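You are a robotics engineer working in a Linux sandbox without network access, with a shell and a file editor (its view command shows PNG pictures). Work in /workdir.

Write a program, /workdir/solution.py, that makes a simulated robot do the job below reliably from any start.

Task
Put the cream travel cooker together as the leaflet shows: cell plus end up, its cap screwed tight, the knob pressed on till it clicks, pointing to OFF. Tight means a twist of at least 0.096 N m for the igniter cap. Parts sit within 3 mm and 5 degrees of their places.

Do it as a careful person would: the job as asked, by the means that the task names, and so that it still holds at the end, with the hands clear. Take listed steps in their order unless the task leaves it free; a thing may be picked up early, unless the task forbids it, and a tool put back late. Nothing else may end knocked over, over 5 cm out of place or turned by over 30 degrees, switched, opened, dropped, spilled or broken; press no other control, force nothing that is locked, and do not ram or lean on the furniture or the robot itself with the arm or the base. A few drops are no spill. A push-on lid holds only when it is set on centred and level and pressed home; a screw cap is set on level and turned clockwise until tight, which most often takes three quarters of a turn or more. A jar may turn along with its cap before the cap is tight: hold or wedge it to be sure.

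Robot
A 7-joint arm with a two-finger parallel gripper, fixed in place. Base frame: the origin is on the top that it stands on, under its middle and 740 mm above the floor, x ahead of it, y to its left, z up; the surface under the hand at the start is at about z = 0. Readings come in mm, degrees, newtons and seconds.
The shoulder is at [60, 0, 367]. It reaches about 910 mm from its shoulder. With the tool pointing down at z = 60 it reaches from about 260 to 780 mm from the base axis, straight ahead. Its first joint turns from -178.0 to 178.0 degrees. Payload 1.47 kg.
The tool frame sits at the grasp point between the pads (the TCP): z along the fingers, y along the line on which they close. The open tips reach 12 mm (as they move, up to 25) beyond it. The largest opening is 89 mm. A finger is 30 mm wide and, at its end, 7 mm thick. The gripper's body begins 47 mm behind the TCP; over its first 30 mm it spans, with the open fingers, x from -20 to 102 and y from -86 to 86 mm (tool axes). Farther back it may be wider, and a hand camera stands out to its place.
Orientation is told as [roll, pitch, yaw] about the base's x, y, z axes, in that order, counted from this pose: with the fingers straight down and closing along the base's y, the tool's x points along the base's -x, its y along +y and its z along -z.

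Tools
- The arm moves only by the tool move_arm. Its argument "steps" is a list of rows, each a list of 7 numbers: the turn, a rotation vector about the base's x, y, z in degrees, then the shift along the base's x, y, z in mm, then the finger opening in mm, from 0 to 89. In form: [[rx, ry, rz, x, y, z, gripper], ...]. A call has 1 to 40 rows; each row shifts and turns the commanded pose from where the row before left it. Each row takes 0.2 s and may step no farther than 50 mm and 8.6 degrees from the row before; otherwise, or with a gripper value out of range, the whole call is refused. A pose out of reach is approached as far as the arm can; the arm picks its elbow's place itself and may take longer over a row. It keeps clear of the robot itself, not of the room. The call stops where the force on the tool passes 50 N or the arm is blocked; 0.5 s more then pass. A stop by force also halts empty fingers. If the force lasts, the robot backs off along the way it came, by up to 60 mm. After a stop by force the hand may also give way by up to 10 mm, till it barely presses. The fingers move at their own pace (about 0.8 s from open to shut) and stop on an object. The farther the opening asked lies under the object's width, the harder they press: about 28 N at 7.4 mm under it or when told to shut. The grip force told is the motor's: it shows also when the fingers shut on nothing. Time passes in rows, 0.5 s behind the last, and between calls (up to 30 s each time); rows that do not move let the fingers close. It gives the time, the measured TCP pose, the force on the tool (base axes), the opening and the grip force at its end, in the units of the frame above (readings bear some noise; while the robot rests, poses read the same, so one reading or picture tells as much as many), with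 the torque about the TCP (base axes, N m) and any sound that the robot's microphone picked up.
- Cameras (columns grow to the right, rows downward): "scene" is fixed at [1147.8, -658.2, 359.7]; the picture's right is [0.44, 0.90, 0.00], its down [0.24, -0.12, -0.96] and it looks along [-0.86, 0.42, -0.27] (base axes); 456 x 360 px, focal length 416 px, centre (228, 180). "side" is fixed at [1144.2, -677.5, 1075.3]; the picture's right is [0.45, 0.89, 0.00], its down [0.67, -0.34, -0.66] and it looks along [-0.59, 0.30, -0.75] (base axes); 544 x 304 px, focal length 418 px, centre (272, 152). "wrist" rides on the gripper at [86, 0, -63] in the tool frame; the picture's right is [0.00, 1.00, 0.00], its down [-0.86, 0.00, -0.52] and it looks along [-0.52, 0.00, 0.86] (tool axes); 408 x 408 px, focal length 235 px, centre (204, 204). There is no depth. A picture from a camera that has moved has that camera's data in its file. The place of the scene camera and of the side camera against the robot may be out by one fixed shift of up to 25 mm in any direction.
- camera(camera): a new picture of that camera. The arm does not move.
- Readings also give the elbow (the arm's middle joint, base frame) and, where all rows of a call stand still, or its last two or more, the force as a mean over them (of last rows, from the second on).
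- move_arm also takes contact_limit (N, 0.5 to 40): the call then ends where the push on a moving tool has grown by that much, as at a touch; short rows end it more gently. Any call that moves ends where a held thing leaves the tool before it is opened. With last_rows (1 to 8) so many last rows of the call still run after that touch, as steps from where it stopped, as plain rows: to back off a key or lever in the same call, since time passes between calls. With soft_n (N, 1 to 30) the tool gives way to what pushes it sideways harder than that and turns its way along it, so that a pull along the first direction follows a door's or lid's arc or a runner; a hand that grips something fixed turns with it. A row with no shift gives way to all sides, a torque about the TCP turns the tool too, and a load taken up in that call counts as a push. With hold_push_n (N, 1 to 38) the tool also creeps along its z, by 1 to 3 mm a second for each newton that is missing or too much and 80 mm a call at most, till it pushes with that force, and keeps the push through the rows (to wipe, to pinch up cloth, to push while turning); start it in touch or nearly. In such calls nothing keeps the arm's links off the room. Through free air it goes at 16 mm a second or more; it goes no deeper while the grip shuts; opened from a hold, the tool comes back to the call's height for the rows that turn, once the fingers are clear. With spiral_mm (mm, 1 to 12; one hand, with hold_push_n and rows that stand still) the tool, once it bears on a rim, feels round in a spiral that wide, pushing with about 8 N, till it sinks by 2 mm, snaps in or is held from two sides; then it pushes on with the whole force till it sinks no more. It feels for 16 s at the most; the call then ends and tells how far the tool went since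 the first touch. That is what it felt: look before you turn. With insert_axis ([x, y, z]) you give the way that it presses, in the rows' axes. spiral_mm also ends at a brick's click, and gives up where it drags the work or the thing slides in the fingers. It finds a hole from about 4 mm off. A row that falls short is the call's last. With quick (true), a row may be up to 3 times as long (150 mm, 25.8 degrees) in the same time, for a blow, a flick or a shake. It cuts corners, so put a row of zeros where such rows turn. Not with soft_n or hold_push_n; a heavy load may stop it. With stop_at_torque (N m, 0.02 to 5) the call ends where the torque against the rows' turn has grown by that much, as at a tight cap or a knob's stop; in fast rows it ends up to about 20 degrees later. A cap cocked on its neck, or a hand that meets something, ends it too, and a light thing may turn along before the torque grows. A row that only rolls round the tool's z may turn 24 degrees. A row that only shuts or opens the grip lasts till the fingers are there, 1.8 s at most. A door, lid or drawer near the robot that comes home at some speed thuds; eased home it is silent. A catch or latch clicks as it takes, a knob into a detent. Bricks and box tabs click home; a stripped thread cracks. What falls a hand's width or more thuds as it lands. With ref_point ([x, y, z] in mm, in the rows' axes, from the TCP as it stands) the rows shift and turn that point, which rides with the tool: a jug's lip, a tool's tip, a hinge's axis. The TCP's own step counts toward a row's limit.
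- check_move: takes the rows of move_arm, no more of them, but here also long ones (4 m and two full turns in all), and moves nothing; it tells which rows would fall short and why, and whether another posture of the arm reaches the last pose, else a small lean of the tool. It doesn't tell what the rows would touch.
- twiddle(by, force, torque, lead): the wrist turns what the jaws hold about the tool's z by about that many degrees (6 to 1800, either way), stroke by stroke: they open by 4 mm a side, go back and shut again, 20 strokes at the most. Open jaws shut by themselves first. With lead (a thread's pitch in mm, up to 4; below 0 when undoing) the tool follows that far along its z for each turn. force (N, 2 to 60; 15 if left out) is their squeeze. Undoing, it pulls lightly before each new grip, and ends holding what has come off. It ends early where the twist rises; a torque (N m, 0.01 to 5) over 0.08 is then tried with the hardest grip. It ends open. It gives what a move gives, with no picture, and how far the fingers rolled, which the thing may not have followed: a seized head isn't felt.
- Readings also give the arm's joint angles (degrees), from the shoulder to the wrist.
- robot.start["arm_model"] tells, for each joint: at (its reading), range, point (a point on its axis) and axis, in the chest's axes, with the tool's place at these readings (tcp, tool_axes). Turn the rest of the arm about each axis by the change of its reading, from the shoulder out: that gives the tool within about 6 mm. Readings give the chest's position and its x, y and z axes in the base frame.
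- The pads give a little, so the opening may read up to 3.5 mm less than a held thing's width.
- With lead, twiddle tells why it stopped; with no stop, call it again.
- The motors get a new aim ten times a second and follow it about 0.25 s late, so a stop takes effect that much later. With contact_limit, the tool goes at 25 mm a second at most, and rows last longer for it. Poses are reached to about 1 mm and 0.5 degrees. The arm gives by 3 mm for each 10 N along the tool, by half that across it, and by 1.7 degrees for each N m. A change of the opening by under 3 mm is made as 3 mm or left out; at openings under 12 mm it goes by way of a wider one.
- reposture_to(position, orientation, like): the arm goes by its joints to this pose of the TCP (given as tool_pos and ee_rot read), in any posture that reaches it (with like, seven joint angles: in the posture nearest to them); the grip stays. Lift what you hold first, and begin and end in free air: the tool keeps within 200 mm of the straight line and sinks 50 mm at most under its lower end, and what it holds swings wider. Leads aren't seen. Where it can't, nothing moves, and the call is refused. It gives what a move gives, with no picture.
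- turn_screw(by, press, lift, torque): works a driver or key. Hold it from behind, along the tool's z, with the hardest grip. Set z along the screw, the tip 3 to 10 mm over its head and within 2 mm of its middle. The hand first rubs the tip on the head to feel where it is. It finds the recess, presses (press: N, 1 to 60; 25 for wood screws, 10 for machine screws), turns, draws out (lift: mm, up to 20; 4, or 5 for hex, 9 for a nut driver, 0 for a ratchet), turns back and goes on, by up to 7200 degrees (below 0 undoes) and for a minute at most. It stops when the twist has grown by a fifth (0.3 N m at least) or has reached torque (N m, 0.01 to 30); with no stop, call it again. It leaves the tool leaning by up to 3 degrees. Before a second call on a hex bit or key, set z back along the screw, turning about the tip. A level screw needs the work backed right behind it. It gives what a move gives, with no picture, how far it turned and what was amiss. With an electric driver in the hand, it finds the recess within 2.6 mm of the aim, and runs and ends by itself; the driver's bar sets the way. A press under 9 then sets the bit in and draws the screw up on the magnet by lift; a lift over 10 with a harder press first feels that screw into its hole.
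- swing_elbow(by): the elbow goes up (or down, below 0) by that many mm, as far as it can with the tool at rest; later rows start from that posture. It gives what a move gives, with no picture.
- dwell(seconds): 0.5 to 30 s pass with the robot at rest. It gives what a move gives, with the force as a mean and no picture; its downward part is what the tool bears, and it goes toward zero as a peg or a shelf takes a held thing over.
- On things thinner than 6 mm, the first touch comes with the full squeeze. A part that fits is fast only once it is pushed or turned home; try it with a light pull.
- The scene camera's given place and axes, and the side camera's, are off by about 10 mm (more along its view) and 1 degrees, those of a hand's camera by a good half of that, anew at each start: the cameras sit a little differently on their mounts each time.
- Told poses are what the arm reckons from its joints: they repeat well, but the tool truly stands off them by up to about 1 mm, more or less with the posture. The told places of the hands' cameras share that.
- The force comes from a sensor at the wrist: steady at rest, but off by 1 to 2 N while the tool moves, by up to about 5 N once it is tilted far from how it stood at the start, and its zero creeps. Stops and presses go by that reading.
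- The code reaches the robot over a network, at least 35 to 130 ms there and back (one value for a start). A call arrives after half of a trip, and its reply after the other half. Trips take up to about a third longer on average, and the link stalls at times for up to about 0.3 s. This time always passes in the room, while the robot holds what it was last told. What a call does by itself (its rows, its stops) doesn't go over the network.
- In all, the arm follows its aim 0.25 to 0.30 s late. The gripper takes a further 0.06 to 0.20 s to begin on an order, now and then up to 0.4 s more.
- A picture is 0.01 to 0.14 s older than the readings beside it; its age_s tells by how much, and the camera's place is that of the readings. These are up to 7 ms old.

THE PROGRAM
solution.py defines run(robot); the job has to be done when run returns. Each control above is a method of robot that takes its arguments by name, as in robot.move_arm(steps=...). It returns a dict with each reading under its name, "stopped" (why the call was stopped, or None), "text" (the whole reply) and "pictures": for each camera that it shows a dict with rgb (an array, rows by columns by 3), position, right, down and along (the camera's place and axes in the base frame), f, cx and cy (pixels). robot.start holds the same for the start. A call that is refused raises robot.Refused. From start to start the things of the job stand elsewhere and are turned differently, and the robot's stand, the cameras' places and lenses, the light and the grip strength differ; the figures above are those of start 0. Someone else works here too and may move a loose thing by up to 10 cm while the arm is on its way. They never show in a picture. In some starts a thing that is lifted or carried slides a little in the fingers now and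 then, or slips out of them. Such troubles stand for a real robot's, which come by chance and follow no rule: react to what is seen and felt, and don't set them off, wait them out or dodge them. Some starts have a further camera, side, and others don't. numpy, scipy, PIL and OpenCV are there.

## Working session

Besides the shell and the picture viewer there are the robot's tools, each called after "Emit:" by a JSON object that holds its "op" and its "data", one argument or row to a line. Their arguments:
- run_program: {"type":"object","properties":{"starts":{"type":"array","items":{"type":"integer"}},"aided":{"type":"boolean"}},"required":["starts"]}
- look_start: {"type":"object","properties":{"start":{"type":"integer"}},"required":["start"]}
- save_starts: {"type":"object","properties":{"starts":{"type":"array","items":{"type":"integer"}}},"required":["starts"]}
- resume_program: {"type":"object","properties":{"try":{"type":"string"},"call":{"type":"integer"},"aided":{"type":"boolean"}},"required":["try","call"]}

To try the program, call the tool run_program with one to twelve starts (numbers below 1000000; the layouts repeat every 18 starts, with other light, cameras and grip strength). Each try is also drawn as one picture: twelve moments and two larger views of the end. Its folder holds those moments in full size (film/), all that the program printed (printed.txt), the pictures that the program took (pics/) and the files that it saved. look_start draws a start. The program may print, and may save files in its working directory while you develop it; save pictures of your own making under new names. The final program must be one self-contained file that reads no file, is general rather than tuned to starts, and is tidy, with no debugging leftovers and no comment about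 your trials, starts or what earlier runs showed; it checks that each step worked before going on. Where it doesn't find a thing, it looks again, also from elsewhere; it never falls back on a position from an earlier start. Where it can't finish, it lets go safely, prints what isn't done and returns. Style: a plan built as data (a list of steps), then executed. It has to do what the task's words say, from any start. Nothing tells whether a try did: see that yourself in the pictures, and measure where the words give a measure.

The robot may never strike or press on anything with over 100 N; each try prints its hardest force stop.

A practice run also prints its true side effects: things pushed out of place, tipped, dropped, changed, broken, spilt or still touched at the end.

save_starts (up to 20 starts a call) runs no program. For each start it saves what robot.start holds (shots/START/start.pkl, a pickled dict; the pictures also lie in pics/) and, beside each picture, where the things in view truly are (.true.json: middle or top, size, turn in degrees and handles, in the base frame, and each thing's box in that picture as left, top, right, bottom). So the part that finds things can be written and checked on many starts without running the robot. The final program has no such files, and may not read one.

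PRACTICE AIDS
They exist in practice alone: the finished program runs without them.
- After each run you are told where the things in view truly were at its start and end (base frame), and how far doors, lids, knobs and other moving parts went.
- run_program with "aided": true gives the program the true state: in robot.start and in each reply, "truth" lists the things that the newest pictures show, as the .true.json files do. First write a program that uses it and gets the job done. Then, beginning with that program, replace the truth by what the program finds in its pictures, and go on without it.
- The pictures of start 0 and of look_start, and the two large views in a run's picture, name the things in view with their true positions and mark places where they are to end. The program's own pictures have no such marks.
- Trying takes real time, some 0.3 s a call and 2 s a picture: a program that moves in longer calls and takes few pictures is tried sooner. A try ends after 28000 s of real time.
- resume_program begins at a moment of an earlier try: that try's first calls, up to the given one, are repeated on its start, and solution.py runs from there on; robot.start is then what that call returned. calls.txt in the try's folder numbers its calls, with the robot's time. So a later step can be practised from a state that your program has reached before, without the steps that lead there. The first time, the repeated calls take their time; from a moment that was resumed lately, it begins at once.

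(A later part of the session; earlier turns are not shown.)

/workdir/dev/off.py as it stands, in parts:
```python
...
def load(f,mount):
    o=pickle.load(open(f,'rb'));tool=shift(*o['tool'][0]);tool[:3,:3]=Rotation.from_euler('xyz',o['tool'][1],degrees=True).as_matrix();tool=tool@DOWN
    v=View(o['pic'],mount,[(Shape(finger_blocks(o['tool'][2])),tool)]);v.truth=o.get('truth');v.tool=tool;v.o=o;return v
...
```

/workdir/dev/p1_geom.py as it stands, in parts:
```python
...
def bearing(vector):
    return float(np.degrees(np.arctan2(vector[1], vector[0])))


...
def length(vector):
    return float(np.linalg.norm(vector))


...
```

Emit:
{"op": "run_program", "data": {
  "starts": [66,67,68,69,70,71,72,73,74,75],
  "aided": true
}}

```text
start 66: the program ran to its end; ended at 339 s after 146 calls; force stops 9, the hardest at 78 N; side effects: none; picture: runs/025_start66/film.png
truly, at the start (base frame, mm): cream travel cooker middle [327.0, -378.0, 42.0], turned 93.0 degrees; steel spill bowl middle [277.0, -135.0, 21.0], turned 88.0 degrees; grey burner middle [258.0, -19.0, 27.0], turned 88.0 degrees; brass flame crown middle [343.0, -25.0, 14.0], turned 88.0 degrees; black trivet middle [375.0, -697.0, 35.0], turned 107.0 degrees; igniter cell middle [398.0, -176.0, 33.0], turned 88.0 degrees; igniter cap middle [400.0, -110.0, 16.0], turned 88.0 degrees; red gas knob middle [411.0, -34.0, 15.0], turned 138.0 degrees; cooker leaflet middle [9.0, -379.0, 133.0], turned 72.0 degrees
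truly, at the end (base frame, mm): cream travel cooker middle [327.0, -378.0, 42.0], turned 93.0 degrees; steel spill bowl middle [277.0, -135.0, 21.0], turned 88.0 degrees; grey burner middle [258.0, -19.0, 27.0], turned 88.0 degrees; brass flame crown middle [343.0, -25.0, 14.0], turned 88.0 degrees; black trivet middle [375.0, -697.0, 35.0], turned 107.0 degrees; igniter cell middle [398.0, -176.0, 33.0], turned 88.0 degrees; igniter cap middle [400.0, -110.0, 16.0], turned 88.0 degrees; red gas knob middle [411.0, -34.0, 15.0], turned 138.0 degrees
find the cooker: stopped in row 5: the force on the tool passed its limit at 72 N (the readings are from after the stop); the commanded pose is now the measured one
find the cooker: stopped in row 5: the force on the tool passed its limit at 59 N (the readings are from after the stop); the commanded pose is now the measured one
find the cooker: stopped in row 5: the force on the tool passed its limit at 78 N (the readings are from after the stop); the commanded pose is now the measured one
find the cooker: stopped in row 5: the force on the tool passed its limit at 77 N (the readings are from after the stop); the commanded pose is now the measured one
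find the cooker: stopped in row 5: the force on the tool passed its limit at 64 N (the readings are from after the stop); the commanded pose is now the measured one
find the cooker: stopped in row 5: the force on the tool passed its limit at 72 N (the readings are from after the stop); the commanded pose is now the measured one
find the cooker: stopped in row 5: the force on the tool passed its limit at 60 N (the readings are from after the stop); the commanded pose is now the measured one
find the cooker: stopped in row 5: the force on the tool passed its limit at 77 N (the readings are from after the stop); the commanded pose is now the measured one
find the cooker: stopped in row 5: the force on the tool passed its limit at 68 N (the readings are from after the stop); the commanded pose is now the measured one
Not done: find the cooker; find the parts; set the spill bowl into the well; set the burner on the jet; set the flame crown on top; set the trivet on the deck; put the cell in, plus end up; screw the cap on tight; press the knob on, pointing to OFF; take the hand away

start 67: the program crashed; ended at 713 s after 232 calls; force stops 0; side effects: none; picture: runs/025_start67/film.png
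truly, at the start (base frame, mm): cream travel cooker middle [331.0, -407.0, 42.0], turned 177.0 degrees; steel spill bowl middle [260.0, -140.0, 21.0], turned 91.0 degrees; grey burner middle [237.0, -25.0, 27.0], turned 91.0 degrees; brass flame crown middle [322.0, -28.0, 14.0], turned 91.0 degrees; black trivet middle [291.0, -694.0, 35.0], turned 114.0 degrees; igniter cell middle [383.0, -177.0, 33.0], turned 91.0 degrees; igniter cap middle [382.0, -111.0, 16.0], turned 91.0 degrees; red gas knob middle [390.0, -34.0, 15.0], turned 141.0 degrees; cell holder middle [383.0, -177.0, 15.0], turned 91.0 degrees; second draining tray middle [307.0, -100.0, 6.0], turned 91.0 degrees
truly, at the end (base frame, mm): cream travel cooker middle [331.0, -407.0, 42.0], turned 177.0 degrees; steel spill bowl middle [365.0, -397.0, 71.0], turned 63.0 degrees; grey burner middle [290.0, -264.0, 24.0], turned -117.0 degrees; brass flame crown middle [322.0, -28.0, 14.0], turned 91.0 degrees; black trivet middle [291.0, -694.0, 35.0], turned 114.0 degrees; igniter cell middle [387.0, -172.0, 33.0], turned 90.0 degrees; igniter cap middle [382.0, -111.0, 16.0], turned 91.0 degrees; red gas knob middle [390.0, -34.0, 15.0], turned 141.0 degrees; first draining tray middle [291.0, -694.0, 6.0], turned 102.0 degrees
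practice drops {'bowl': 0.48, 'burner': 0.9}
set the spill bowl into the well: PRACTICE DROP
set the burner on the jet: PRACTICE DROP
set the burner on the jet: the fingers met something on their way around the burner
Traceback (most recent call last):
  File "solution.py", line 1714, in run
    try: _run(_Spy(robot))
         ~~~~^^^^^^^^^^^^^
  File "solution.py", line 1670, in run
    if carry_out(job, step):
       ~~~~~~~~~^^^^^^^^^^^
  File "solution.py", line 1656, in carry_out
    action(job, *step.arguments)
    ~~~~~~^^^^^^^^^^^^^^^^^^^^^^
  File "solution.py", line 1233, in locate
    pose, likeness = self.examine(part, point)
                     ~~~~~~~~~~~~^^^^^^^^^^^^^
  File "solution.py", line 1211, in examine
    views = list(self.views_of(point * [1, 1, 0], ROLLS[::-1]))[::-1]
            ~~~~^^^^^^^^^^^^^^^^^^^^^^^^^^^^^^^^^^^^^^^^^^^^^^^
  File "solution.py", line 1127, in views_of
    self.travel(min(options, key=itemgetter(0))[1])
    ~~~~~~~~~~~^^^^^^^^^^^^^^^^^^^^^^^^^^^^^^^^^^^^
  File "solution.py", line 1105, in travel
    arm.move(ends[1])
    ~~~~~~~~^^^^^^^^^
  File "solution.py", line 852, in move
    stopped = self.go(target, pace)
  File "solution.py", line 841, in go
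    stopped = self.send(rows + [STILL] * 2, **options)
  File "solution.py", line 814, in send
    if self.call("move_arm", steps=rows[first:first + 40], **options)["stopped"]:
       ~~~~~~~~~^^^^^^^^^^^^^^^^^^^^^^^^^^^^^^^^^^^^^^^^^^^^^^^^^^^^^
  File "solution.py", line 804, in call
    self.reading = getattr(self.robot, control)(**arguments)
                   ~~~~~~~~~~~~~~~~~~~~~~~~~~~~^^^^^^^^^^^^^
  File "solution.py", line 1698, in f
    if _time.time() - s._t0 > 3000: raise TimeoutError('practice limit')
                                    ^^^^^^^^^^^^^^^^^^^^^^^^^^^^^^^^^^^^
TimeoutError: practice limit

start 68: the program ran to its end; ended at 860 s after 410 calls; force stops 0; side effects: none; picture: runs/025_start68/film.png
truly, at the start (base frame, mm): cream travel cooker middle [318.0, -372.0, 42.0], turned 7.0 degrees; steel spill bowl middle [565.0, -263.0, 21.0], turned 4.0 degrees; grey burner middle [678.0, -234.0, 27.0], turned 4.0 degrees; brass flame crown middle [680.0, -319.0, 14.0], turned 4.0 degrees; black trivet middle [3.0, -332.0, 35.0], turned 3.0 degrees; igniter cell middle [534.0, -388.0, 33.0], turned 4.0 degrees; igniter cap middle [600.0, -384.0, 16.0], turned 4.0 degrees; red gas knob middle [677.0, -387.0, 15.0], turned 54.0 degrees; first draining tray middle [3.0, -332.0, 6.0], turned -9.0 degrees; letter p block middle [-233.0, -218.0, 13.0], turned -8.0 degrees; letter r block middle [-205.0, -156.0, 13.0], turned -86.0 degrees
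truly, at the end (base frame, mm): cream travel cooker middle [318.0, -372.0, 42.0], turned 7.0 degrees; steel spill bowl middle [286.0, -387.0, 71.0], turned -33.0 degrees; grey burner middle [286.0, -388.0, 77.0], turned -27.0 degrees; brass flame crown middle [286.0, -388.0, 103.0], turned -38.0 degrees; black trivet middle [286.0, -389.0, 101.0], turned 96.0 degrees; igniter cell middle [408.0, -317.0, 65.0], turned 3.0 degrees; igniter cap middle [408.0, -317.0, 82.0], turned -36.0 degrees; red gas knob middle [421.0, -429.0, 83.0], turned 7.0 degrees; cell holder middle [557.0, -389.0, 15.0], turned 13.0 degrees; second draining tray middle [608.0, -308.0, 6.0], turned 4.0 degrees; cooker leaflet middle [434.0, -48.0, 133.0], turned -1.0 degrees; first draining tray middle [2.0, -332.0, 6.0], turned -9.0 degrees
practice drops {'burner': 0.43, 'crown': 0.45}
set the burner on the jet: PRACTICE DROP
set the flame crown on top: PRACTICE DROP
set the trivet on the deck: stopped in row 5: the held thing left the tool; the commanded pose is now the measured one
The cooker is put together.

start 69: the program crashed; ended at 943 s after 376 calls; force stops 0; side effects: none; picture: runs/025_start69/film.png
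truly, at the start (base frame, mm): cream travel cooker middle [389.0, -287.0, 42.0], turned -83.0 degrees; steel spill bowl middle [267.0, -33.0, 21.0], turned 91.0 degrees; grey burner middle [231.0, 97.0, 27.0], turned -1.0 degrees; brass flame crown middle [328.0, 80.0, 14.0], turned 91.0 degrees; black trivet middle [302.0, -599.0, 35.0], turned 102.0 degrees; igniter cell middle [391.0, -68.0, 33.0], turned 91.0 degrees; igniter cap middle [379.0, 7.0, 16.0], turned -115.0 degrees; red gas knob middle [396.0, 75.0, 15.0], turned 141.0 degrees; cooker leaflet middle [3.0, -363.0, 133.0], turned 88.0 degrees; first draining tray middle [302.0, -599.0, 6.0], turned 90.0 degrees; cell holder middle [391.0, -68.0, 15.0], turned 91.0 degrees
truly, at the end (base frame, mm): cream travel cooker middle [389.0, -287.0, 42.0], turned -83.0 degrees; steel spill bowl middle [375.0, -255.0, 71.0], turned 144.0 degrees; grey burner middle [375.0, -256.0, 77.0], turned 14.0 degrees; brass flame crown middle [375.0, -256.0, 103.0], turned 97.0 degrees; black trivet middle [375.0, -256.0, 101.0], turned 97.0 degrees; igniter cell middle [444.0, -377.0, 65.0], turned 57.0 degrees; igniter cap middle [421.0, -37.0, 19.0], turned -154.0 degrees; red gas knob middle [397.0, 75.0, 15.0], turned 141.0 degrees; cell holder middle [397.0, -57.0, 15.0], turned 94.0 degrees; second draining tray middle [315.0, 8.0, 6.0], turned 91.0 degrees
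practice drops {'burner': 0.79, 'crown': 0.23}
set the burner on the jet: PRACTICE DROP
set the flame crown on top: PRACTICE DROP
screw the cap on tight: the cap is not where it was
screw the cap on tight: the fingers met something on their way around the cap
screw the cap on tight: the fingers met something on their way around the cap
screw the cap on tight: the fingers met something on their way around the cap
Traceback (most recent call last):
  File "solution.py", line 1714, in run
    try: _run(_Spy(robot))
         ~~~~^^^^^^^^^^^^^
  File "solution.py", line 1670, in run
    if carry_out(job, step):
       ~~~~~~~~~^^^^^^^^^^^
  File "solution.py", line 1656, in carry_out
    action(job, *step.arguments)
    ~~~~~~^^^^^^^^^^^^^^^^^^^^^^
  File "solution.py", line 1475, in draw_out
    arm.grip(0)
    ~~~~~~~~^^^
  File "solution.py", line 880, in grip
    self.wait()
    ~~~~~~~~~^^
  File "solution.py", line 876, in wait
    self.send([STILL] * 3)
    ~~~~~~~~~^^^^^^^^^^^^^
  File "solution.py", line 814, in send
    if self.call("move_arm", steps=rows[first:first + 40], **options)["stopped"]:
       ~~~~~~~~~^^^^^^^^^^^^^^^^^^^^^^^^^^^^^^^^^^^^^^^^^^^^^^^^^^^^^
  File "solution.py", line 804, in call
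    self.reading = getattr(self.robot, control)(**arguments)
                   ~~~~~~~~~~~~~~~~~~~~~~~~~~~~^^^^^^^^^^^^^
  File "solution.py", line 1698, in f
    if _time.time() - s._t0 > 3000: raise TimeoutError('practice limit')
                                    ^^^^^^^^^^^^^^^^^^^^^^^^^^^^^^^^^^^^
TimeoutError: practice limit

start 70: the program crashed; ended at 757 s after 304 calls; force stops 0; side effects: none; picture: runs/025_start70/film.png
truly, at the start (base frame, mm): cream travel cooker middle [606.0, -89.0, 42.0], turned 137.0 degrees; steel spill bowl middle [354.0, 12.0, 21.0], turned 136.0 degrees; grey burner middle [256.0, 76.0, 27.0], turned 136.0 degrees; brass flame crown middle [317.0, 135.0, 14.0], turned 136.0 degrees; black trivet middle [820.0, -291.0, 35.0], turned 153.0 degrees; igniter cell middle [467.0, 75.0, 33.0], turned 136.0 degrees; igniter cap middle [399.0, 108.0, 16.0], turned 103.0 degrees; red gas knob middle [369.0, 180.0, 15.0], turned -174.0 degrees; cooker leaflet middle [466.0, -412.0, 133.0], turned 121.0 degrees
truly, at the end (base frame, mm): cream travel cooker middle [606.0, -89.0, 42.0], turned 137.0 degrees; steel spill bowl middle [638.0, -102.0, 71.0], turned 120.0 degrees; grey burner middle [639.0, -103.0, 77.0], turned -10.0 degrees; brass flame crown middle [379.0, 103.0, 20.0], turned 120.0 degrees; black trivet middle [820.0, -291.0, 35.0], turned 153.0 degrees; igniter cell middle [469.0, 82.0, 33.0], turned 128.0 degrees; igniter cap middle [340.0, 87.0, 16.0], turned 97.0 degrees; red gas knob middle [369.0, 180.0, 15.0], turned -174.0 degrees; cell holder middle [468.0, 83.0, 15.0], turned 136.0 degrees; second draining tray middle [359.0, 75.0, 6.0], turned 136.0 degrees
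practice drops {'crown': 0.32, 'burner': 0.66}
set the burner on the jet: PRACTICE DROP
set the burner on the jet: stopped in row 4: the held thing left the tool; the commanded pose is now the measured one
set the burner on the jet: the burner did not come up with the hand
set the flame crown on top: PRACTICE DROP
Traceback (most recent call last):
  File "solution.py", line 1714, in run
    try: _run(_Spy(robot))
         ~~~~^^^^^^^^^^^^^
  File "solution.py", line 1670, in run
    if carry_out(job, step):
       ~~~~~~~~~^^^^^^^^^^^
  File "solution.py", line 1656, in carry_out
    action(job, *step.arguments)
    ~~~~~~^^^^^^^^^^^^^^^^^^^^^^
  File "solution.py", line 1495, in pick
    self.take(part, self.ways_to_seat)
    ~~~~~~~~~^^^^^^^^^^^^^^^^^^^^^^^^^
  File "solution.py", line 1391, in take
    self.travel(before @ grip @ shift(z=-back))
    ~~~~~~~~~~~^^^^^^^^^^^^^^^^^^^^^^^^^^^^^^^^
  File "solution.py", line 1105, in travel
    arm.move(ends[1])
    ~~~~~~~~^^^^^^^^^
  File "solution.py", line 852, in move
    stopped = self.go(target, pace)
  File "solution.py", line 841, in go
    stopped = self.send(rows + [STILL] * 2, **options)
  File "solution.py", line 814, in send
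    if self.call("move_arm", steps=rows[first:first + 40], **options)["stopped"]:
       ~~~~~~~~~^^^^^^^^^^^^^^^^^^^^^^^^^^^^^^^^^^^^^^^^^^^^^^^^^^^^^
  File "solution.py", line 804, in call
    self.reading = getattr(self.robot, control)(**arguments)
                   ~~~~~~~~~~~~~~~~~~~~~~~~~~~~^^^^^^^^^^^^^
  File "solution.py", line 1698, in f
    if _time.time() - s._t0 > 3000: raise TimeoutError('practice limit')
                                    ^^^^^^^^^^^^^^^^^^^^^^^^^^^^^^^^^^^^
TimeoutError: practice limit

start 71: the program ran to its end; ended at 744 s after 361 calls; force stops 0; side effects: none; picture: runs/025_start71/film.png
truly, at the start (base frame, mm): cream travel cooker middle [336.0, -280.0, 42.0], turned 87.0 degrees; steel spill bowl middle [272.0, -32.0, 21.0], turned 85.0 degrees; grey burner middle [260.0, 84.0, 27.0], turned 85.0 degrees; brass flame crown middle [344.0, 75.0, 14.0], turned 85.0 degrees; black trivet middle [365.0, -585.0, 35.0], turned 121.0 degrees; igniter cell middle [392.0, -80.0, 33.0], turned 85.0 degrees; igniter cap middle [397.0, -14.0, 16.0], turned 85.0 degrees; red gas knob middle [411.0, 62.0, 15.0], turned 135.0 degrees; cooker leaflet middle [29.0, -387.0, 133.0], turned 106.0 degrees; cell holder middle [392.0, -80.0, 15.0], turned 85.0 degrees; first draining tray middle [365.0, -585.0, 6.0], turned 109.0 degrees
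truly, at the end (base frame, mm): cream travel cooker middle [336.0, -280.0, 42.0], turned 87.0 degrees; steel spill bowl middle [345.0, -314.0, 71.0], turned -35.0 degrees; grey burner middle [346.0, -314.0, 77.0], turned 27.0 degrees; brass flame crown middle [346.0, -314.0, 103.0], turned -33.0 degrees; black trivet middle [346.0, -314.0, 101.0], turned 88.0 degrees; igniter cell middle [297.0, -183.0, 65.0], turned 67.0 degrees; igniter cap middle [297.0, -182.0, 82.0], turned 49.0 degrees; red gas knob middle [409.0, -187.0, 83.0], turned 86.0 degrees; cell holder middle [395.0, -80.0, 15.0], turned 88.0 degrees; first draining tray middle [366.0, -586.0, 6.0], turned 109.0 degrees; cooker leaflet middle [29.0, -387.0, 133.0], turned 106.0 degrees; second draining tray middle [323.0, 4.0, 6.0], turned 85.0 degrees
practice drops {'bowl': 0.5, 'trivet': 0.6}
set the spill bowl into the well: PRACTICE DROP
set the trivet on the deck: PRACTICE DROP
The cooker is put together.

start 72: the program ran to its end; ended at 822 s after 382 calls; force stops 0; side effects: none; picture: runs/025_start72/film.png
truly, at the start (base frame, mm): cream travel cooker middle [316.0, -312.0, 42.0], turned -7.0 degrees; steel spill bowl middle [561.0, -279.0, 21.0], turned 1.0 degrees; grey burner middle [697.0, -256.0, 27.0], turned -130.0 degrees; brass flame crown middle [674.0, -341.0, 14.0], turned 1.0 degrees; black trivet middle [8.0, -337.0, 35.0], turned 27.0 degrees; igniter cell middle [524.0, -402.0, 33.0], turned 1.0 degrees; igniter cap middle [606.0, -416.0, 16.0], turned 91.0 degrees; red gas knob middle [667.0, -409.0, 15.0], turned 51.0 degrees; cooker leaflet middle [493.0, 10.0, 133.0], turned 14.0 degrees
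truly, at the end (base frame, mm): cream travel cooker middle [316.0, -312.0, 42.0], turned -7.0 degrees; steel spill bowl middle [281.0, -319.0, 71.0], turned -37.0 degrees; grey burner middle [282.0, -319.0, 77.0], turned -49.0 degrees; brass flame crown middle [282.0, -320.0, 103.0], turned -31.0 degrees; black trivet middle [282.0, -320.0, 101.0], turned 81.0 degrees; igniter cell middle [417.0, -280.0, 65.0], turned 15.0 degrees; igniter cap middle [417.0, -281.0, 82.0], turned 145.0 degrees; red gas knob middle [402.0, -393.0, 83.0], turned -8.0 degrees; cell holder middle [524.0, -402.0, 15.0], turned 0.0 degrees; second draining tray middle [602.0, -326.0, 6.0], turned 1.0 degrees; first draining tray middle [8.0, -337.0, 6.0], turned 15.0 degrees; cooker leaflet middle [493.0, 10.0, 133.0], turned 14.0 degrees
practice drops {'burner': 0.27, 'crown': 0.73}
set the burner on the jet: PRACTICE DROP
set the flame crown on top: PRACTICE DROP
The cooker is put together.

start 73: the program crashed; ended at 626 s after 205 calls; force stops 0; side effects: none; picture: runs/025_start73/film.png
truly, at the start (base frame, mm): cream travel cooker middle [581.0, -112.0, 42.0], turned 35.0 degrees; steel spill bowl middle [366.0, 17.0, 21.0], turned 145.0 degrees; grey burner middle [259.0, 66.0, 27.0], turned 145.0 degrees; brass flame crown middle [311.0, 133.0, 14.0], turned 145.0 degrees; black trivet middle [801.0, -305.0, 35.0], turned 157.0 degrees; igniter cell middle [468.0, 96.0, 33.0], turned 145.0 degrees; igniter cap middle [414.0, 134.0, 16.0], turned 145.0 degrees; red gas knob middle [379.0, 181.0, 15.0], turned -40.0 degrees; cell holder middle [468.0, 96.0, 15.0], turned 145.0 degrees; second draining tray middle [361.0, 80.0, 6.0], turned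 145.0 degrees
truly, at the end (base frame, mm): cream travel cooker middle [581.0, -112.0, 42.0], turned 35.0 degrees; steel spill bowl middle [561.0, -139.0, 71.0], turned 119.0 degrees; grey burner middle [530.0, 6.0, 23.0], turned -97.0 degrees; brass flame crown middle [311.0, 133.0, 14.0], turned 145.0 degrees; black trivet middle [801.0, -305.0, 35.0], turned 157.0 degrees; igniter cell middle [468.0, 96.0, 33.0], turned 145.0 degrees; igniter cap middle [414.0, 134.0, 16.0], turned 145.0 degrees; red gas knob middle [379.0, 181.0, 15.0], turned -40.0 degrees; cell holder middle [468.0, 96.0, 15.0], turned 145.0 degrees; second draining tray middle [361.0, 80.0, 6.0], turned 145.0 degrees; cooker leaflet middle [350.0, -339.0, 133.0], turned 127.0 degrees
practice drops {'burner': 0.7, 'crown': 0.9}
set the burner on the jet: PRACTICE DROP
set the burner on the jet: the fingers met something on their way around the burner
set the burner on the jet: the fingers met something on their way around the burner
set the burner on the jet: the fingers met something on their way around the burner
Traceback (most recent call last):
  File "solution.py", line 1714, in run
    try: _run(_Spy(robot))
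         ~~~~^^^^^^^^^^^^^
  File "solution.py", line 1670, in run
    if carry_out(job, step):
       ~~~~~~~~~^^^^^^^^^^^
  File "solution.py", line 1656, in carry_out
    action(job, *step.arguments)
    ~~~~~~^^^^^^^^^^^^^^^^^^^^^^
  File "solution.py", line 1488, in stand_up
    self.take(part, self.ways_to_right)
    ~~~~~~~~~^^^^^^^^^^^^^^^^^^^^^^^^^^
  File "solution.py", line 1391, in take
    self.travel(before @ grip @ shift(z=-back))
    ~~~~~~~~~~~^^^^^^^^^^^^^^^^^^^^^^^^^^^^^^^^
  File "solution.py", line 1105, in travel
    arm.move(ends[1])
    ~~~~~~~~^^^^^^^^^
  File "solution.py", line 852, in move
    stopped = self.go(target, pace)
  File "solution.py", line 841, in go
    stopped = self.send(rows + [STILL] * 2, **options)
  File "solution.py", line 814, in send
    if self.call("move_arm", steps=rows[first:first + 40], **options)["stopped"]:
       ~~~~~~~~~^^^^^^^^^^^^^^^^^^^^^^^^^^^^^^^^^^^^^^^^^^^^^^^^^^^^^
  File "solution.py", line 804, in call
    self.reading = getattr(self.robot, control)(**arguments)
                   ~~~~~~~~~~~~~~~~~~~~~~~~~~~~^^^^^^^^^^^^^
  File "solution.py", line 1698, in f
    if _time.time() - s._t0 > 3000: raise TimeoutError('practice limit')
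                                    ^^^^^^^^^^^^^^^^^^^^^^^^^^^^^^^^^^^^
TimeoutError: practice limit

start 74: the program ran to its end; ended at 745 s after 371 calls; force stops 0; side effects: none; picture: runs/025_start74/film.png
truly, at the start (base frame, mm): cream travel cooker middle [380.0, -388.0, 42.0], turned -170.0 degrees; steel spill bowl middle [274.0, -142.0, 21.0], turned 93.0 degrees; grey burner middle [246.0, -28.0, 27.0], turned 93.0 degrees; brass flame crown middle [331.0, -26.0, 14.0], turned 93.0 degrees; black trivet middle [354.0, -701.0, 35.0], turned 106.0 degrees; igniter cell middle [399.0, -173.0, 33.0], turned 93.0 degrees; igniter cap middle [395.0, -107.0, 16.0], turned 93.0 degrees; red gas knob middle [399.0, -30.0, 15.0], turned 143.0 degrees; cell holder middle [399.0, -173.0, 15.0], turned 93.0 degrees; second draining tray middle [320.0, -99.0, 6.0], turned 93.0 degrees
truly, at the end (base frame, mm): cream travel cooker middle [380.0, -388.0, 42.0], turned -170.0 degrees; steel spill bowl middle [410.0, -370.0, 71.0], turned 79.0 degrees; grey burner middle [411.0, -371.0, 77.0], turned 59.0 degrees; brass flame crown middle [411.0, -372.0, 103.0], turned 104.0 degrees; black trivet middle [410.0, -372.0, 101.0], turned -170.0 degrees; igniter cell middle [293.0, -448.0, 65.0], turned 84.0 degrees; igniter cap middle [293.0, -449.0, 82.0], turned 47.0 degrees; red gas knob middle [273.0, -337.0, 83.0], turned -170.0 degrees; cell holder middle [400.0, -171.0, 15.0], turned 92.0 degrees; cooker leaflet middle [46.0, -485.0, 133.0], turned 90.0 degrees; first draining tray middle [353.0, -715.0, 6.0], turned 91.0 degrees; second draining tray middle [320.0, -99.0, 6.0], turned 93.0 degrees
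practice drops {'trivet': 0.77, 'bowl': 0.53}
set the spill bowl into the well: PRACTICE DROP
set the trivet on the deck: PRACTICE DROP
screw the cap on tight: the cap has moved
The cooker is put together.

start 75: the program ran to its end; ended at 1026 s after 462 calls; force stops 0; side effects: none; picture: runs/025_start75/film.png
truly, at the start (base frame, mm): cream travel cooker middle [618.0, -66.0, 42.0], turned 46.0 degrees; steel spill bowl middle [351.0, 24.0, 21.0], turned 142.0 degrees; grey burner middle [247.0, 78.0, 27.0], turned 142.0 degrees; brass flame crown middle [301.0, 143.0, 14.0], turned 142.0 degrees; black trivet middle [795.0, -306.0, 35.0], turned 136.0 degrees; igniter cell middle [457.0, 98.0, 33.0], turned 142.0 degrees; igniter cap middle [405.0, 138.0, 16.0], turned 142.0 degrees; red gas knob middle [349.0, 192.0, 15.0], turned -168.0 degrees; cooker leaflet middle [370.0, -382.0, 133.0], turned 125.0 degrees
truly, at the end (base frame, mm): cream travel cooker middle [617.0, -66.0, 42.0], turned 46.0 degrees; steel spill bowl middle [601.0, -97.0, 71.0], turned 130.0 degrees; grey burner middle [603.0, -97.0, 77.0], turned 153.0 degrees; brass flame crown middle [603.0, -98.0, 103.0], turned -134.0 degrees; black trivet middle [602.0, -97.0, 101.0], turned 136.0 degrees; igniter cell middle [652.0, 34.0, 65.0], turned 129.0 degrees; igniter cap middle [651.0, 34.0, 82.0], turned 111.0 degrees; red gas knob middle [733.0, -44.0, 83.0], turned 46.0 degrees; first draining tray middle [795.0, -305.0, 6.0], turned 124.0 degrees; cell holder middle [457.0, 98.0, 15.0], turned 142.0 degrees
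practice drops {'crown': 0.55, 'burner': 0.95}
set the burner on the jet: PRACTICE DROP
set the flame crown on top: PRACTICE DROP
The cooker is put together.
```

```bash
cd /workdir; tail -qn1 runs/025_*/log.txt; head -40 runs/025_start66/log.txt | cut -c1-250
```

```text
real 1006 s, cpu 171 s
real 3044 s, cpu 864 s
real 2601 s, cpu 456 s
real 3015 s, cpu 752 s
real 3039 s, cpu 777 s
real 2289 s, cpu 396 s
real 2250 s, cpu 349 s
real 3027 s, cpu 851 s
real 2468 s, cpu 436 s
real 2853 s, cpu 510 s
   # == find the cooker find_cooker
1 t2 6x[0 0 0 104] g89  -> [16.2 -358.9 420.0] [0.0 0.0 0.0] F[0.0 0.3 0.0] T[-0.04 0.00 0.00] gap 88.7/0 q [4 124 82 -23] el657 
2 t4 repostu  -> [6.5 -435.4 501.8] [0.0 31.1 82.9] F[1.0 0.4 0.9] T[0.03 0.12 -0.08] gap 88.7/0 q [-10 129 7 -31] el644 
3 t5 3x[0 0 0 0] g89  -> [6.6 -435.5 501.7] [-0.1 31.1 82.7] F[1.3 0.3 0.6] T[0.01 0.16 -0.10] gap 88.7/0 q [-10 129 7 -31] el644 
4 t6 3x[0 -0 -0 0] g89  -> [6.5 -435.4 501.7] [-0.1 31.1 83.2] F[1.5 0.3 0.5] T[0.00 0.19 -0.11] gap 88.7/0 q [-11 129 6 -31] el644 
5 pic
6 pic
7 pic
   # cooker [337.8 -677.1 -0.0] yaw 9.1 zax [-0.0 -0.0] 0.23 0.11 0.23 0.00   ERR [41.7 -283.0 -0.0] yaw -83.9 true tilt 0
8 t19 9x[-25 -179 63 0] g89  -> [-172.3 -373.0 501.3] [0.2 30.6 58.1] F[0.7 0.0 0.3] T[0.03 0.08 -0.05] gap 88.7/0 q [-18 128 12 -32] el642 
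9 pic
10 pic
11 pic
   # cooker [-194.7 -410.0 0.0] yaw 0.0 zax [0.0 0.0] 0.00 0.00 0.00 0.00   ERR [-488.7 -21.0 0.0] yaw -93.0 true tilt 0
12 t31 9x[-25 -136 134 0] g89  -> [-203.4 -345.2 501.5] [3.6 30.7 51.0] F[3.6 0.9 -1.1] T[-0.05 0.26 -0.15] gap 87.6/2 q [-17 128 19 -33] el641 !! stopped in row 5: the force on the tool passed its limit at 72 N (the readings are from after the stop)
   # TROUBLE stopped in row 5: the force on the tool passed its limit at 72 N (the readings are from after the stop); the commanded pose is now the measured one
13 t32 3x[0 0 0 0] g89  -> [-202.5 -346.6 502.3] [2.8 30.6 51.1] F[6.7 -2.3 -1.2] T[0.01 0.13 -0.16] gap 87.9/0 q [-17 128 18 -33] el641 
14 t34 3x[0 2 -1 -0] g89  -> [-202.3 -346.1 502.7] [2.7 30.6 51.0] F[3.2 -1.4 -0.7] T[0.02 0.04 -0.07] gap 88.7/0 q [-17 128 18 -33] el641 
15 t35 3x[0 1 -0 -0] g89  -> [-202.1 -346.1 502.5] [2.7 30.6 51.1] F[1.9 -0.8 0.2] T[0.04 0.04 -0.02] gap 88.7/0 q [-17 128 18 -33] el641 
16 t38 11x[0 0 0 40] g89 {'contact_limit': 12} -> [-201.1 -346.4 542.9] [2.7 30.6 51.1] F[2.5 -0.7 0.0] T[0.05 0.07 -0.05] gap 88.7/0 q [-17 121 17 -32] el643 
   # == find the cooker find_cooker
17 t40 7x[0 0 0 -123] g89  -> [-201.1 -346.2 419.8] [2.8 30.6 51.0] F[2.4 -0.1 -0.6] T[0.02 0.04 -0.07] gap 88.7/0 q [-19 141 21 -32] el641 
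18 t42 repostu  -> [5.5 -435.7 500.7] [0.0 31.0 83.1] F[1.2 0.4 0.8] T[0.02 0.16 -0.08] gap 88.7/0 q [-13 129 8 -31] el644 
19 t44 3x[0 0 0 0] g89  -> [7.0 -435.7 502.2] [0.0 31.1 83.1] F[1.1 0.3 1.0] T[0.05 0.14 -0.08] gap 88.7/0 q [-12 128 8 -31] el644 
20 t45 3x[-0 -0 0 -0] g89  -> [6.2 -434.9 500.9] [0.0 31.1 83.1] F[1.3 0.3 0.8] T[0.03 0.15 -0.09] gap 88.7/0 q [-12 129 8 -32] el644 
21 pic
22 pic
23 pic
   # cooker [337.1 -676.5 -0.0] yaw 12.1 zax [0.0 0.0] 0.23 0.14 0.23 0.11   ERR [40.1 -280.9 -0.0] yaw -80.9 true tilt 0
24 t57 9x[-25 -179 63 1] g89  -> [-172.3 -372.7 502.0] [-0.2 30.8 57.5] F[1.1 -0.1 0.4] T[0.05 0.11 -0.07] gap 88.7/0 q [-20 128 14 -33] el640 
25 pic
26 pic
27 pic
   # cooker [-40.8 -417.6 0.0] yaw 53.7 zax [-0.0 0.0] 0.11 0.00 0.00 0.11   ERR [-357.1 -6.5 0.0] yaw -39.3 true tilt 0
28 t69 9x[-25 -136 133 -0] g89  -> [-203.1 -346.4 503.2] [2.9 31.1 51.1] F[5.9 1.4 0.7] T[0.08 0.34 -0.40] gap 86.7/1 q [-19 128 20 -33] el639 !! stopped in row 5: the force on the tool passed its limit at 59 N (the readings are from after the stop);
   # TROUBLE stopped in row 5: the force on the tool passed its limit at 59 N (the readings are from after the stop); the commanded pose is now the measured one
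29 t71 3x[0 0 0 0] g89  -> [-202.1 -347.2 502.8] [2.5 30.7 51.4] F[5.0 -1.9 -0.7] T[0.05 0.11 -0.11] gap 87.9/0 q [-19 128 19 -33] el640 
30 t72 3x[0 2 -0 -0] g89  -> [-201.8 -347.2 503.3] [2.3 30.7 51.2] F[2.8 -0.6 -1.0] T[0.05 0.00 -0.08] gap 88.4/0 q [-19 128 19 -33] el639 
31 t74 10x[0 0 0 40] g89 {'contact_limit': 12} -> [-201.9 -347.0 543.3] [2.3 30.8 51.1] F[3.3 0.4 -1.0] T[0.03 0.03 -0.14] gap 88.4/0 q [-19 120 18 -32] el642 
   # == find the cooker find_cooker
```

View /workdir/runs/025_start66/film.png

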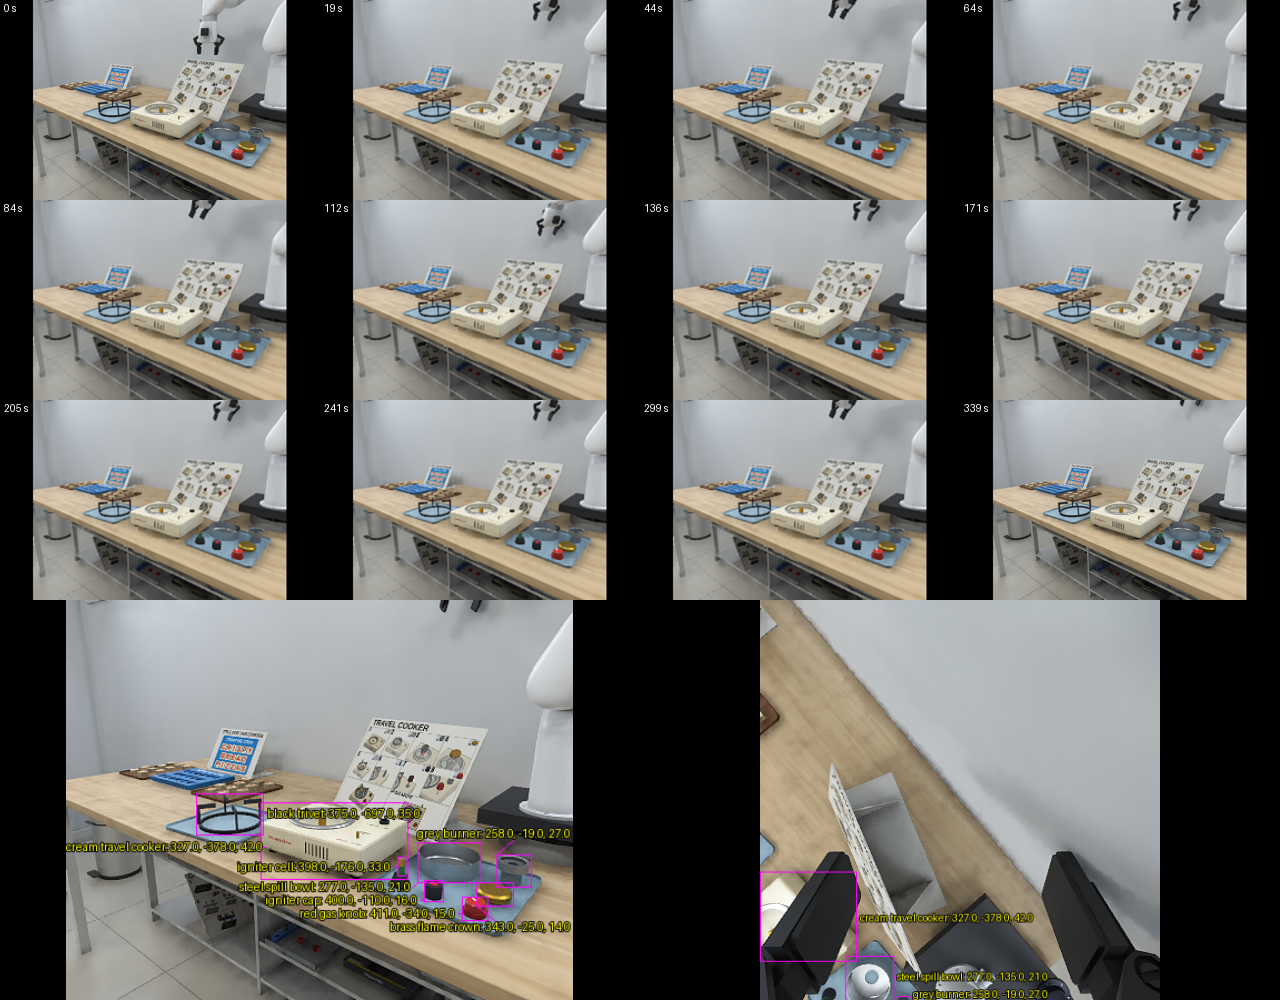

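Emit:
{"op": "save_starts", "data": {
  "starts": [54,55,56,57,58,59,60,61,62,63,64,65,66,67,68,69,70,71,72,73]
}}

```text
shots/54: start.pkl, pics/000_scene.true.json, pics/000_wrist.true.json, pics/000_side.true.json
shots/55: start.pkl, pics/000_scene.true.json, pics/000_wrist.true.json, pics/000_side.true.json
shots/56: start.pkl, pics/000_scene.true.json, pics/000_wrist.true.json, pics/000_side.true.json
shots/57: start.pkl, pics/000_scene.true.json, pics/000_wrist.true.json, pics/000_side.true.json
shots/58: start.pkl, pics/000_scene.true.json, pics/000_wrist.true.json, pics/000_side.true.json
shots/59: start.pkl, pics/000_scene.true.json, pics/000_wrist.true.json, pics/000_side.true.json
shots/60: start.pkl, pics/000_scene.true.json, pics/000_wrist.true.json, pics/000_side.true.json
shots/61: start.pkl, pics/000_scene.true.json, pics/000_wrist.true.json, pics/000_side.true.json
shots/62: start.pkl, pics/000_scene.true.json, pics/000_wrist.true.json, pics/000_side.true.json
shots/63: start.pkl, pics/000_scene.true.json, pics/000_wrist.true.json, pics/000_side.true.json
shots/64: start.pkl, pics/000_scene.true.json, pics/000_wrist.true.json, pics/000_side.true.json
shots/65: start.pkl, pics/000_scene.true.json, pics/000_wrist.true.json, pics/000_side.true.json
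shots/66: start.pkl, pics/000_scene.true.json, pics/000_wrist.true.json, pics/000_side.true.json
shots/67: start.pkl, pics/000_scene.true.json, pics/000_wrist.true.json, pics/000_side.true.json
shots/68: start.pkl, pics/000_scene.true.json, pics/000_wrist.true.json, pics/000_side.true.json
shots/69: start.pkl, pics/000_scene.true.json, pics/000_wrist.true.json, pics/000_side.true.json
shots/70: start.pkl, pics/000_scene.true.json, pics/000_wrist.true.json, pics/000_side.true.json
shots/71: start.pkl, pics/000_scene.true.json, pics/000_wrist.true.json, pics/000_side.true.json
shots/72: start.pkl, pics/000_scene.true.json, pics/000_wrist.true.json, pics/000_side.true.json
shots/73: start.pkl, pics/000_scene.true.json, pics/000_wrist.true.json, pics/000_side.true.json
```

```bash
cd /workdir && cat > /tmp/t9.py <<'EOF'
exec(open('/workdir/dev/off.py').read())
for n in sorted(map(int,os.listdir('shots'))):
    try: s=pickle.load(open('shots/%d/start.pkl'%n,'rb'))
    except Exception: continue
    T={}
    for f in glob.glob('shots/%d/pics/*.true.json'%n):
        j=json.load(open(f)); j=j if isinstance(j,list) else j.get('things',j)
        for t in j: T[t['name']]=t
    sh=np.add(s['chest position'],s['arm_model']['point'][0]); az=lambda p:bearing(np.array(p)-sh)
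    c=np.array(T['cream travel cooker']['centre']); p=s['pictures']['scene']; o,a=np.array(p['position']),np.array(p['along']); q=o+a*(70-o[2])/a[2]
    print(n,'tool %4.0f z%.0f cooker %4.0f r%.0f gaze %4.0f r%.0f  diff %4.0f'%(az(s['tool_pos']),s['tool_pos'][2],az(c),length((c-sh)[:2]),az(q),length((q-sh)[:2]),az(c)-az(q)))
EOF
python3 /tmp/t9.py
```

```text
0 tool  -14 z359 cooker  -51 r404 gaze  -51 r262  diff    1
1 tool   41 z339 cooker  -12 r533 gaze  -10 r527  diff   -2
2 tool  -42 z308 cooker  -50 r503 gaze  -66 r525  diff   15
3 tool   24 z371 cooker   -7 r562 gaze   19 r335  diff  -25
4 tool  -36 z297 cooker  -12 r519 gaze   -5 r227  diff   -7
5 tool   -7 z343 cooker  -11 r530 gaze   -6 r522  diff   -5
6 tool  -83 z365 cooker  -48 r372 gaze  -64 r391  diff   16
7 tool  -65 z324 cooker  -57 r497 gaze  -67 r508  diff   10
8 tool   10 z341 cooker   -5 r542 gaze  -62 r179  diff   57
9 tool  -37 z355 cooker  -58 r500 gaze  -57 r367  diff   -1
10 tool  -52 z372 cooker  -56 r477 gaze  -80 r522  diff   24
11 tool  -27 z287 cooker  -58 r467 gaze  -69 r488  diff   11
12 tool  -77 z303 cooker  -55 r463 gaze  -68 r514  diff   13
13 tool  -60 z338 cooker  -56 r489 gaze  -67 r463  diff   11
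14 tool  -42 z348 cooker  -55 r453 gaze  -55 r237  diff   -0
15 tool  -16 z316 cooker  -41 r437 gaze  -48 r352  diff    7
16 tool   38 z313 cooker   -9 r553 gaze  -19 r556  diff    9
17 tool    1 z298 cooker  -45 r393 gaze  -92 r92  diff   47
18 tool  -26 z352 cooker  -51 r404 gaze  -48 r407  diff   -2
20 tool  -43 z288 cooker  -50 r503 gaze  -78 r548  diff   27
21 tool   14 z273 cooker   -7 r562 gaze  -25 r560  diff   19
22 tool  -10 z333 cooker  -12 r518 gaze  -22 r539  diff   10
23 tool  -42 z275 cooker  -11 r531 gaze  -39 r602  diff   27
24 tool  -49 z370 cooker  -48 r372 gaze  -68 r395  diff   20
25 tool  -73 z345 cooker  -57 r497 gaze  -68 r540  diff   10
26 tool  -16 z304 cooker   -5 r542 gaze  -16 r624  diff   11
27 tool  -15 z278 cooker  -58 r500 gaze  -55 r385  diff   -2
28 tool   -5 z340 cooker  -56 r477 gaze  -72 r496  diff   16
29 tool  -11 z287 cooker  -58 r467 gaze  -52 r357  diff   -5
30 tool  -62 z310 cooker  -55 r463 gaze  -75 r549  diff   21
31 tool  -34 z309 cooker  -56 r489 gaze  -74 r507  diff   17
32 tool    4 z328 cooker  -55 r453 gaze  -51 r305  diff   -4
33 tool  -51 z313 cooker  -41 r437 gaze  -68 r386  diff   26
34 tool  -56 z278 cooker   -9 r553 gaze  -16 r522  diff    7
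35 tool  -59 z341 cooker  -45 r393 gaze  -47 r389  diff    1
54 tool  -70 z319 cooker  -51 r404 gaze  -43 r361  diff   -7
55 tool  -21 z372 cooker  -12 r533 gaze   -7 r506  diff   -5
56 tool  -72 z318 cooker  -50 r503 gaze  -51 r450  diff    1
57 tool  -22 z378 cooker   -7 r562 gaze  -15 r530  diff    8
58 tool   30 z357 cooker  -12 r519 gaze   -1 r378  diff  -10
59 tool   34 z347 cooker  -11 r531 gaze  -23 r534  diff   11
60 tool  -70 z334 cooker  -48 r372 gaze  -46 r397  diff   -1
61 tool  -51 z295 cooker  -57 r497 gaze  -59 r347  diff    2
62 tool  -45 z283 cooker   -5 r542 gaze  -37 r780  diff   32
63 tool  -31 z333 cooker  -58 r500 gaze  -51 r429  diff   -7
64 tool  -18 z319 cooker  -56 r477 gaze  -65 r479  diff    8
65 tool  -68 z272 cooker  -58 r468 gaze  -57 r443  diff   -1
66 tool  -97 z316 cooker  -55 r463 gaze  -80 r558  diff   25
67 tool  -35 z296 cooker  -56 r489 gaze  -75 r539  diff   18
68 tool  -93 z276 cooker  -55 r453 gaze  -59 r244  diff    4
69 tool  -62 z298 cooker  -41 r437 gaze  -53 r384  diff   12
70 tool  -53 z322 cooker   -9 r553 gaze  -28 r584  diff   19
71 tool  -61 z324 cooker  -45 r393 gaze  -36 r240  diff   -9
72 tool    1 z282 cooker  -51 r404 gaze  -63 r442  diff   13
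73 tool    8 z324 cooker  -12 r533 gaze   -6 r422  diff   -6
```

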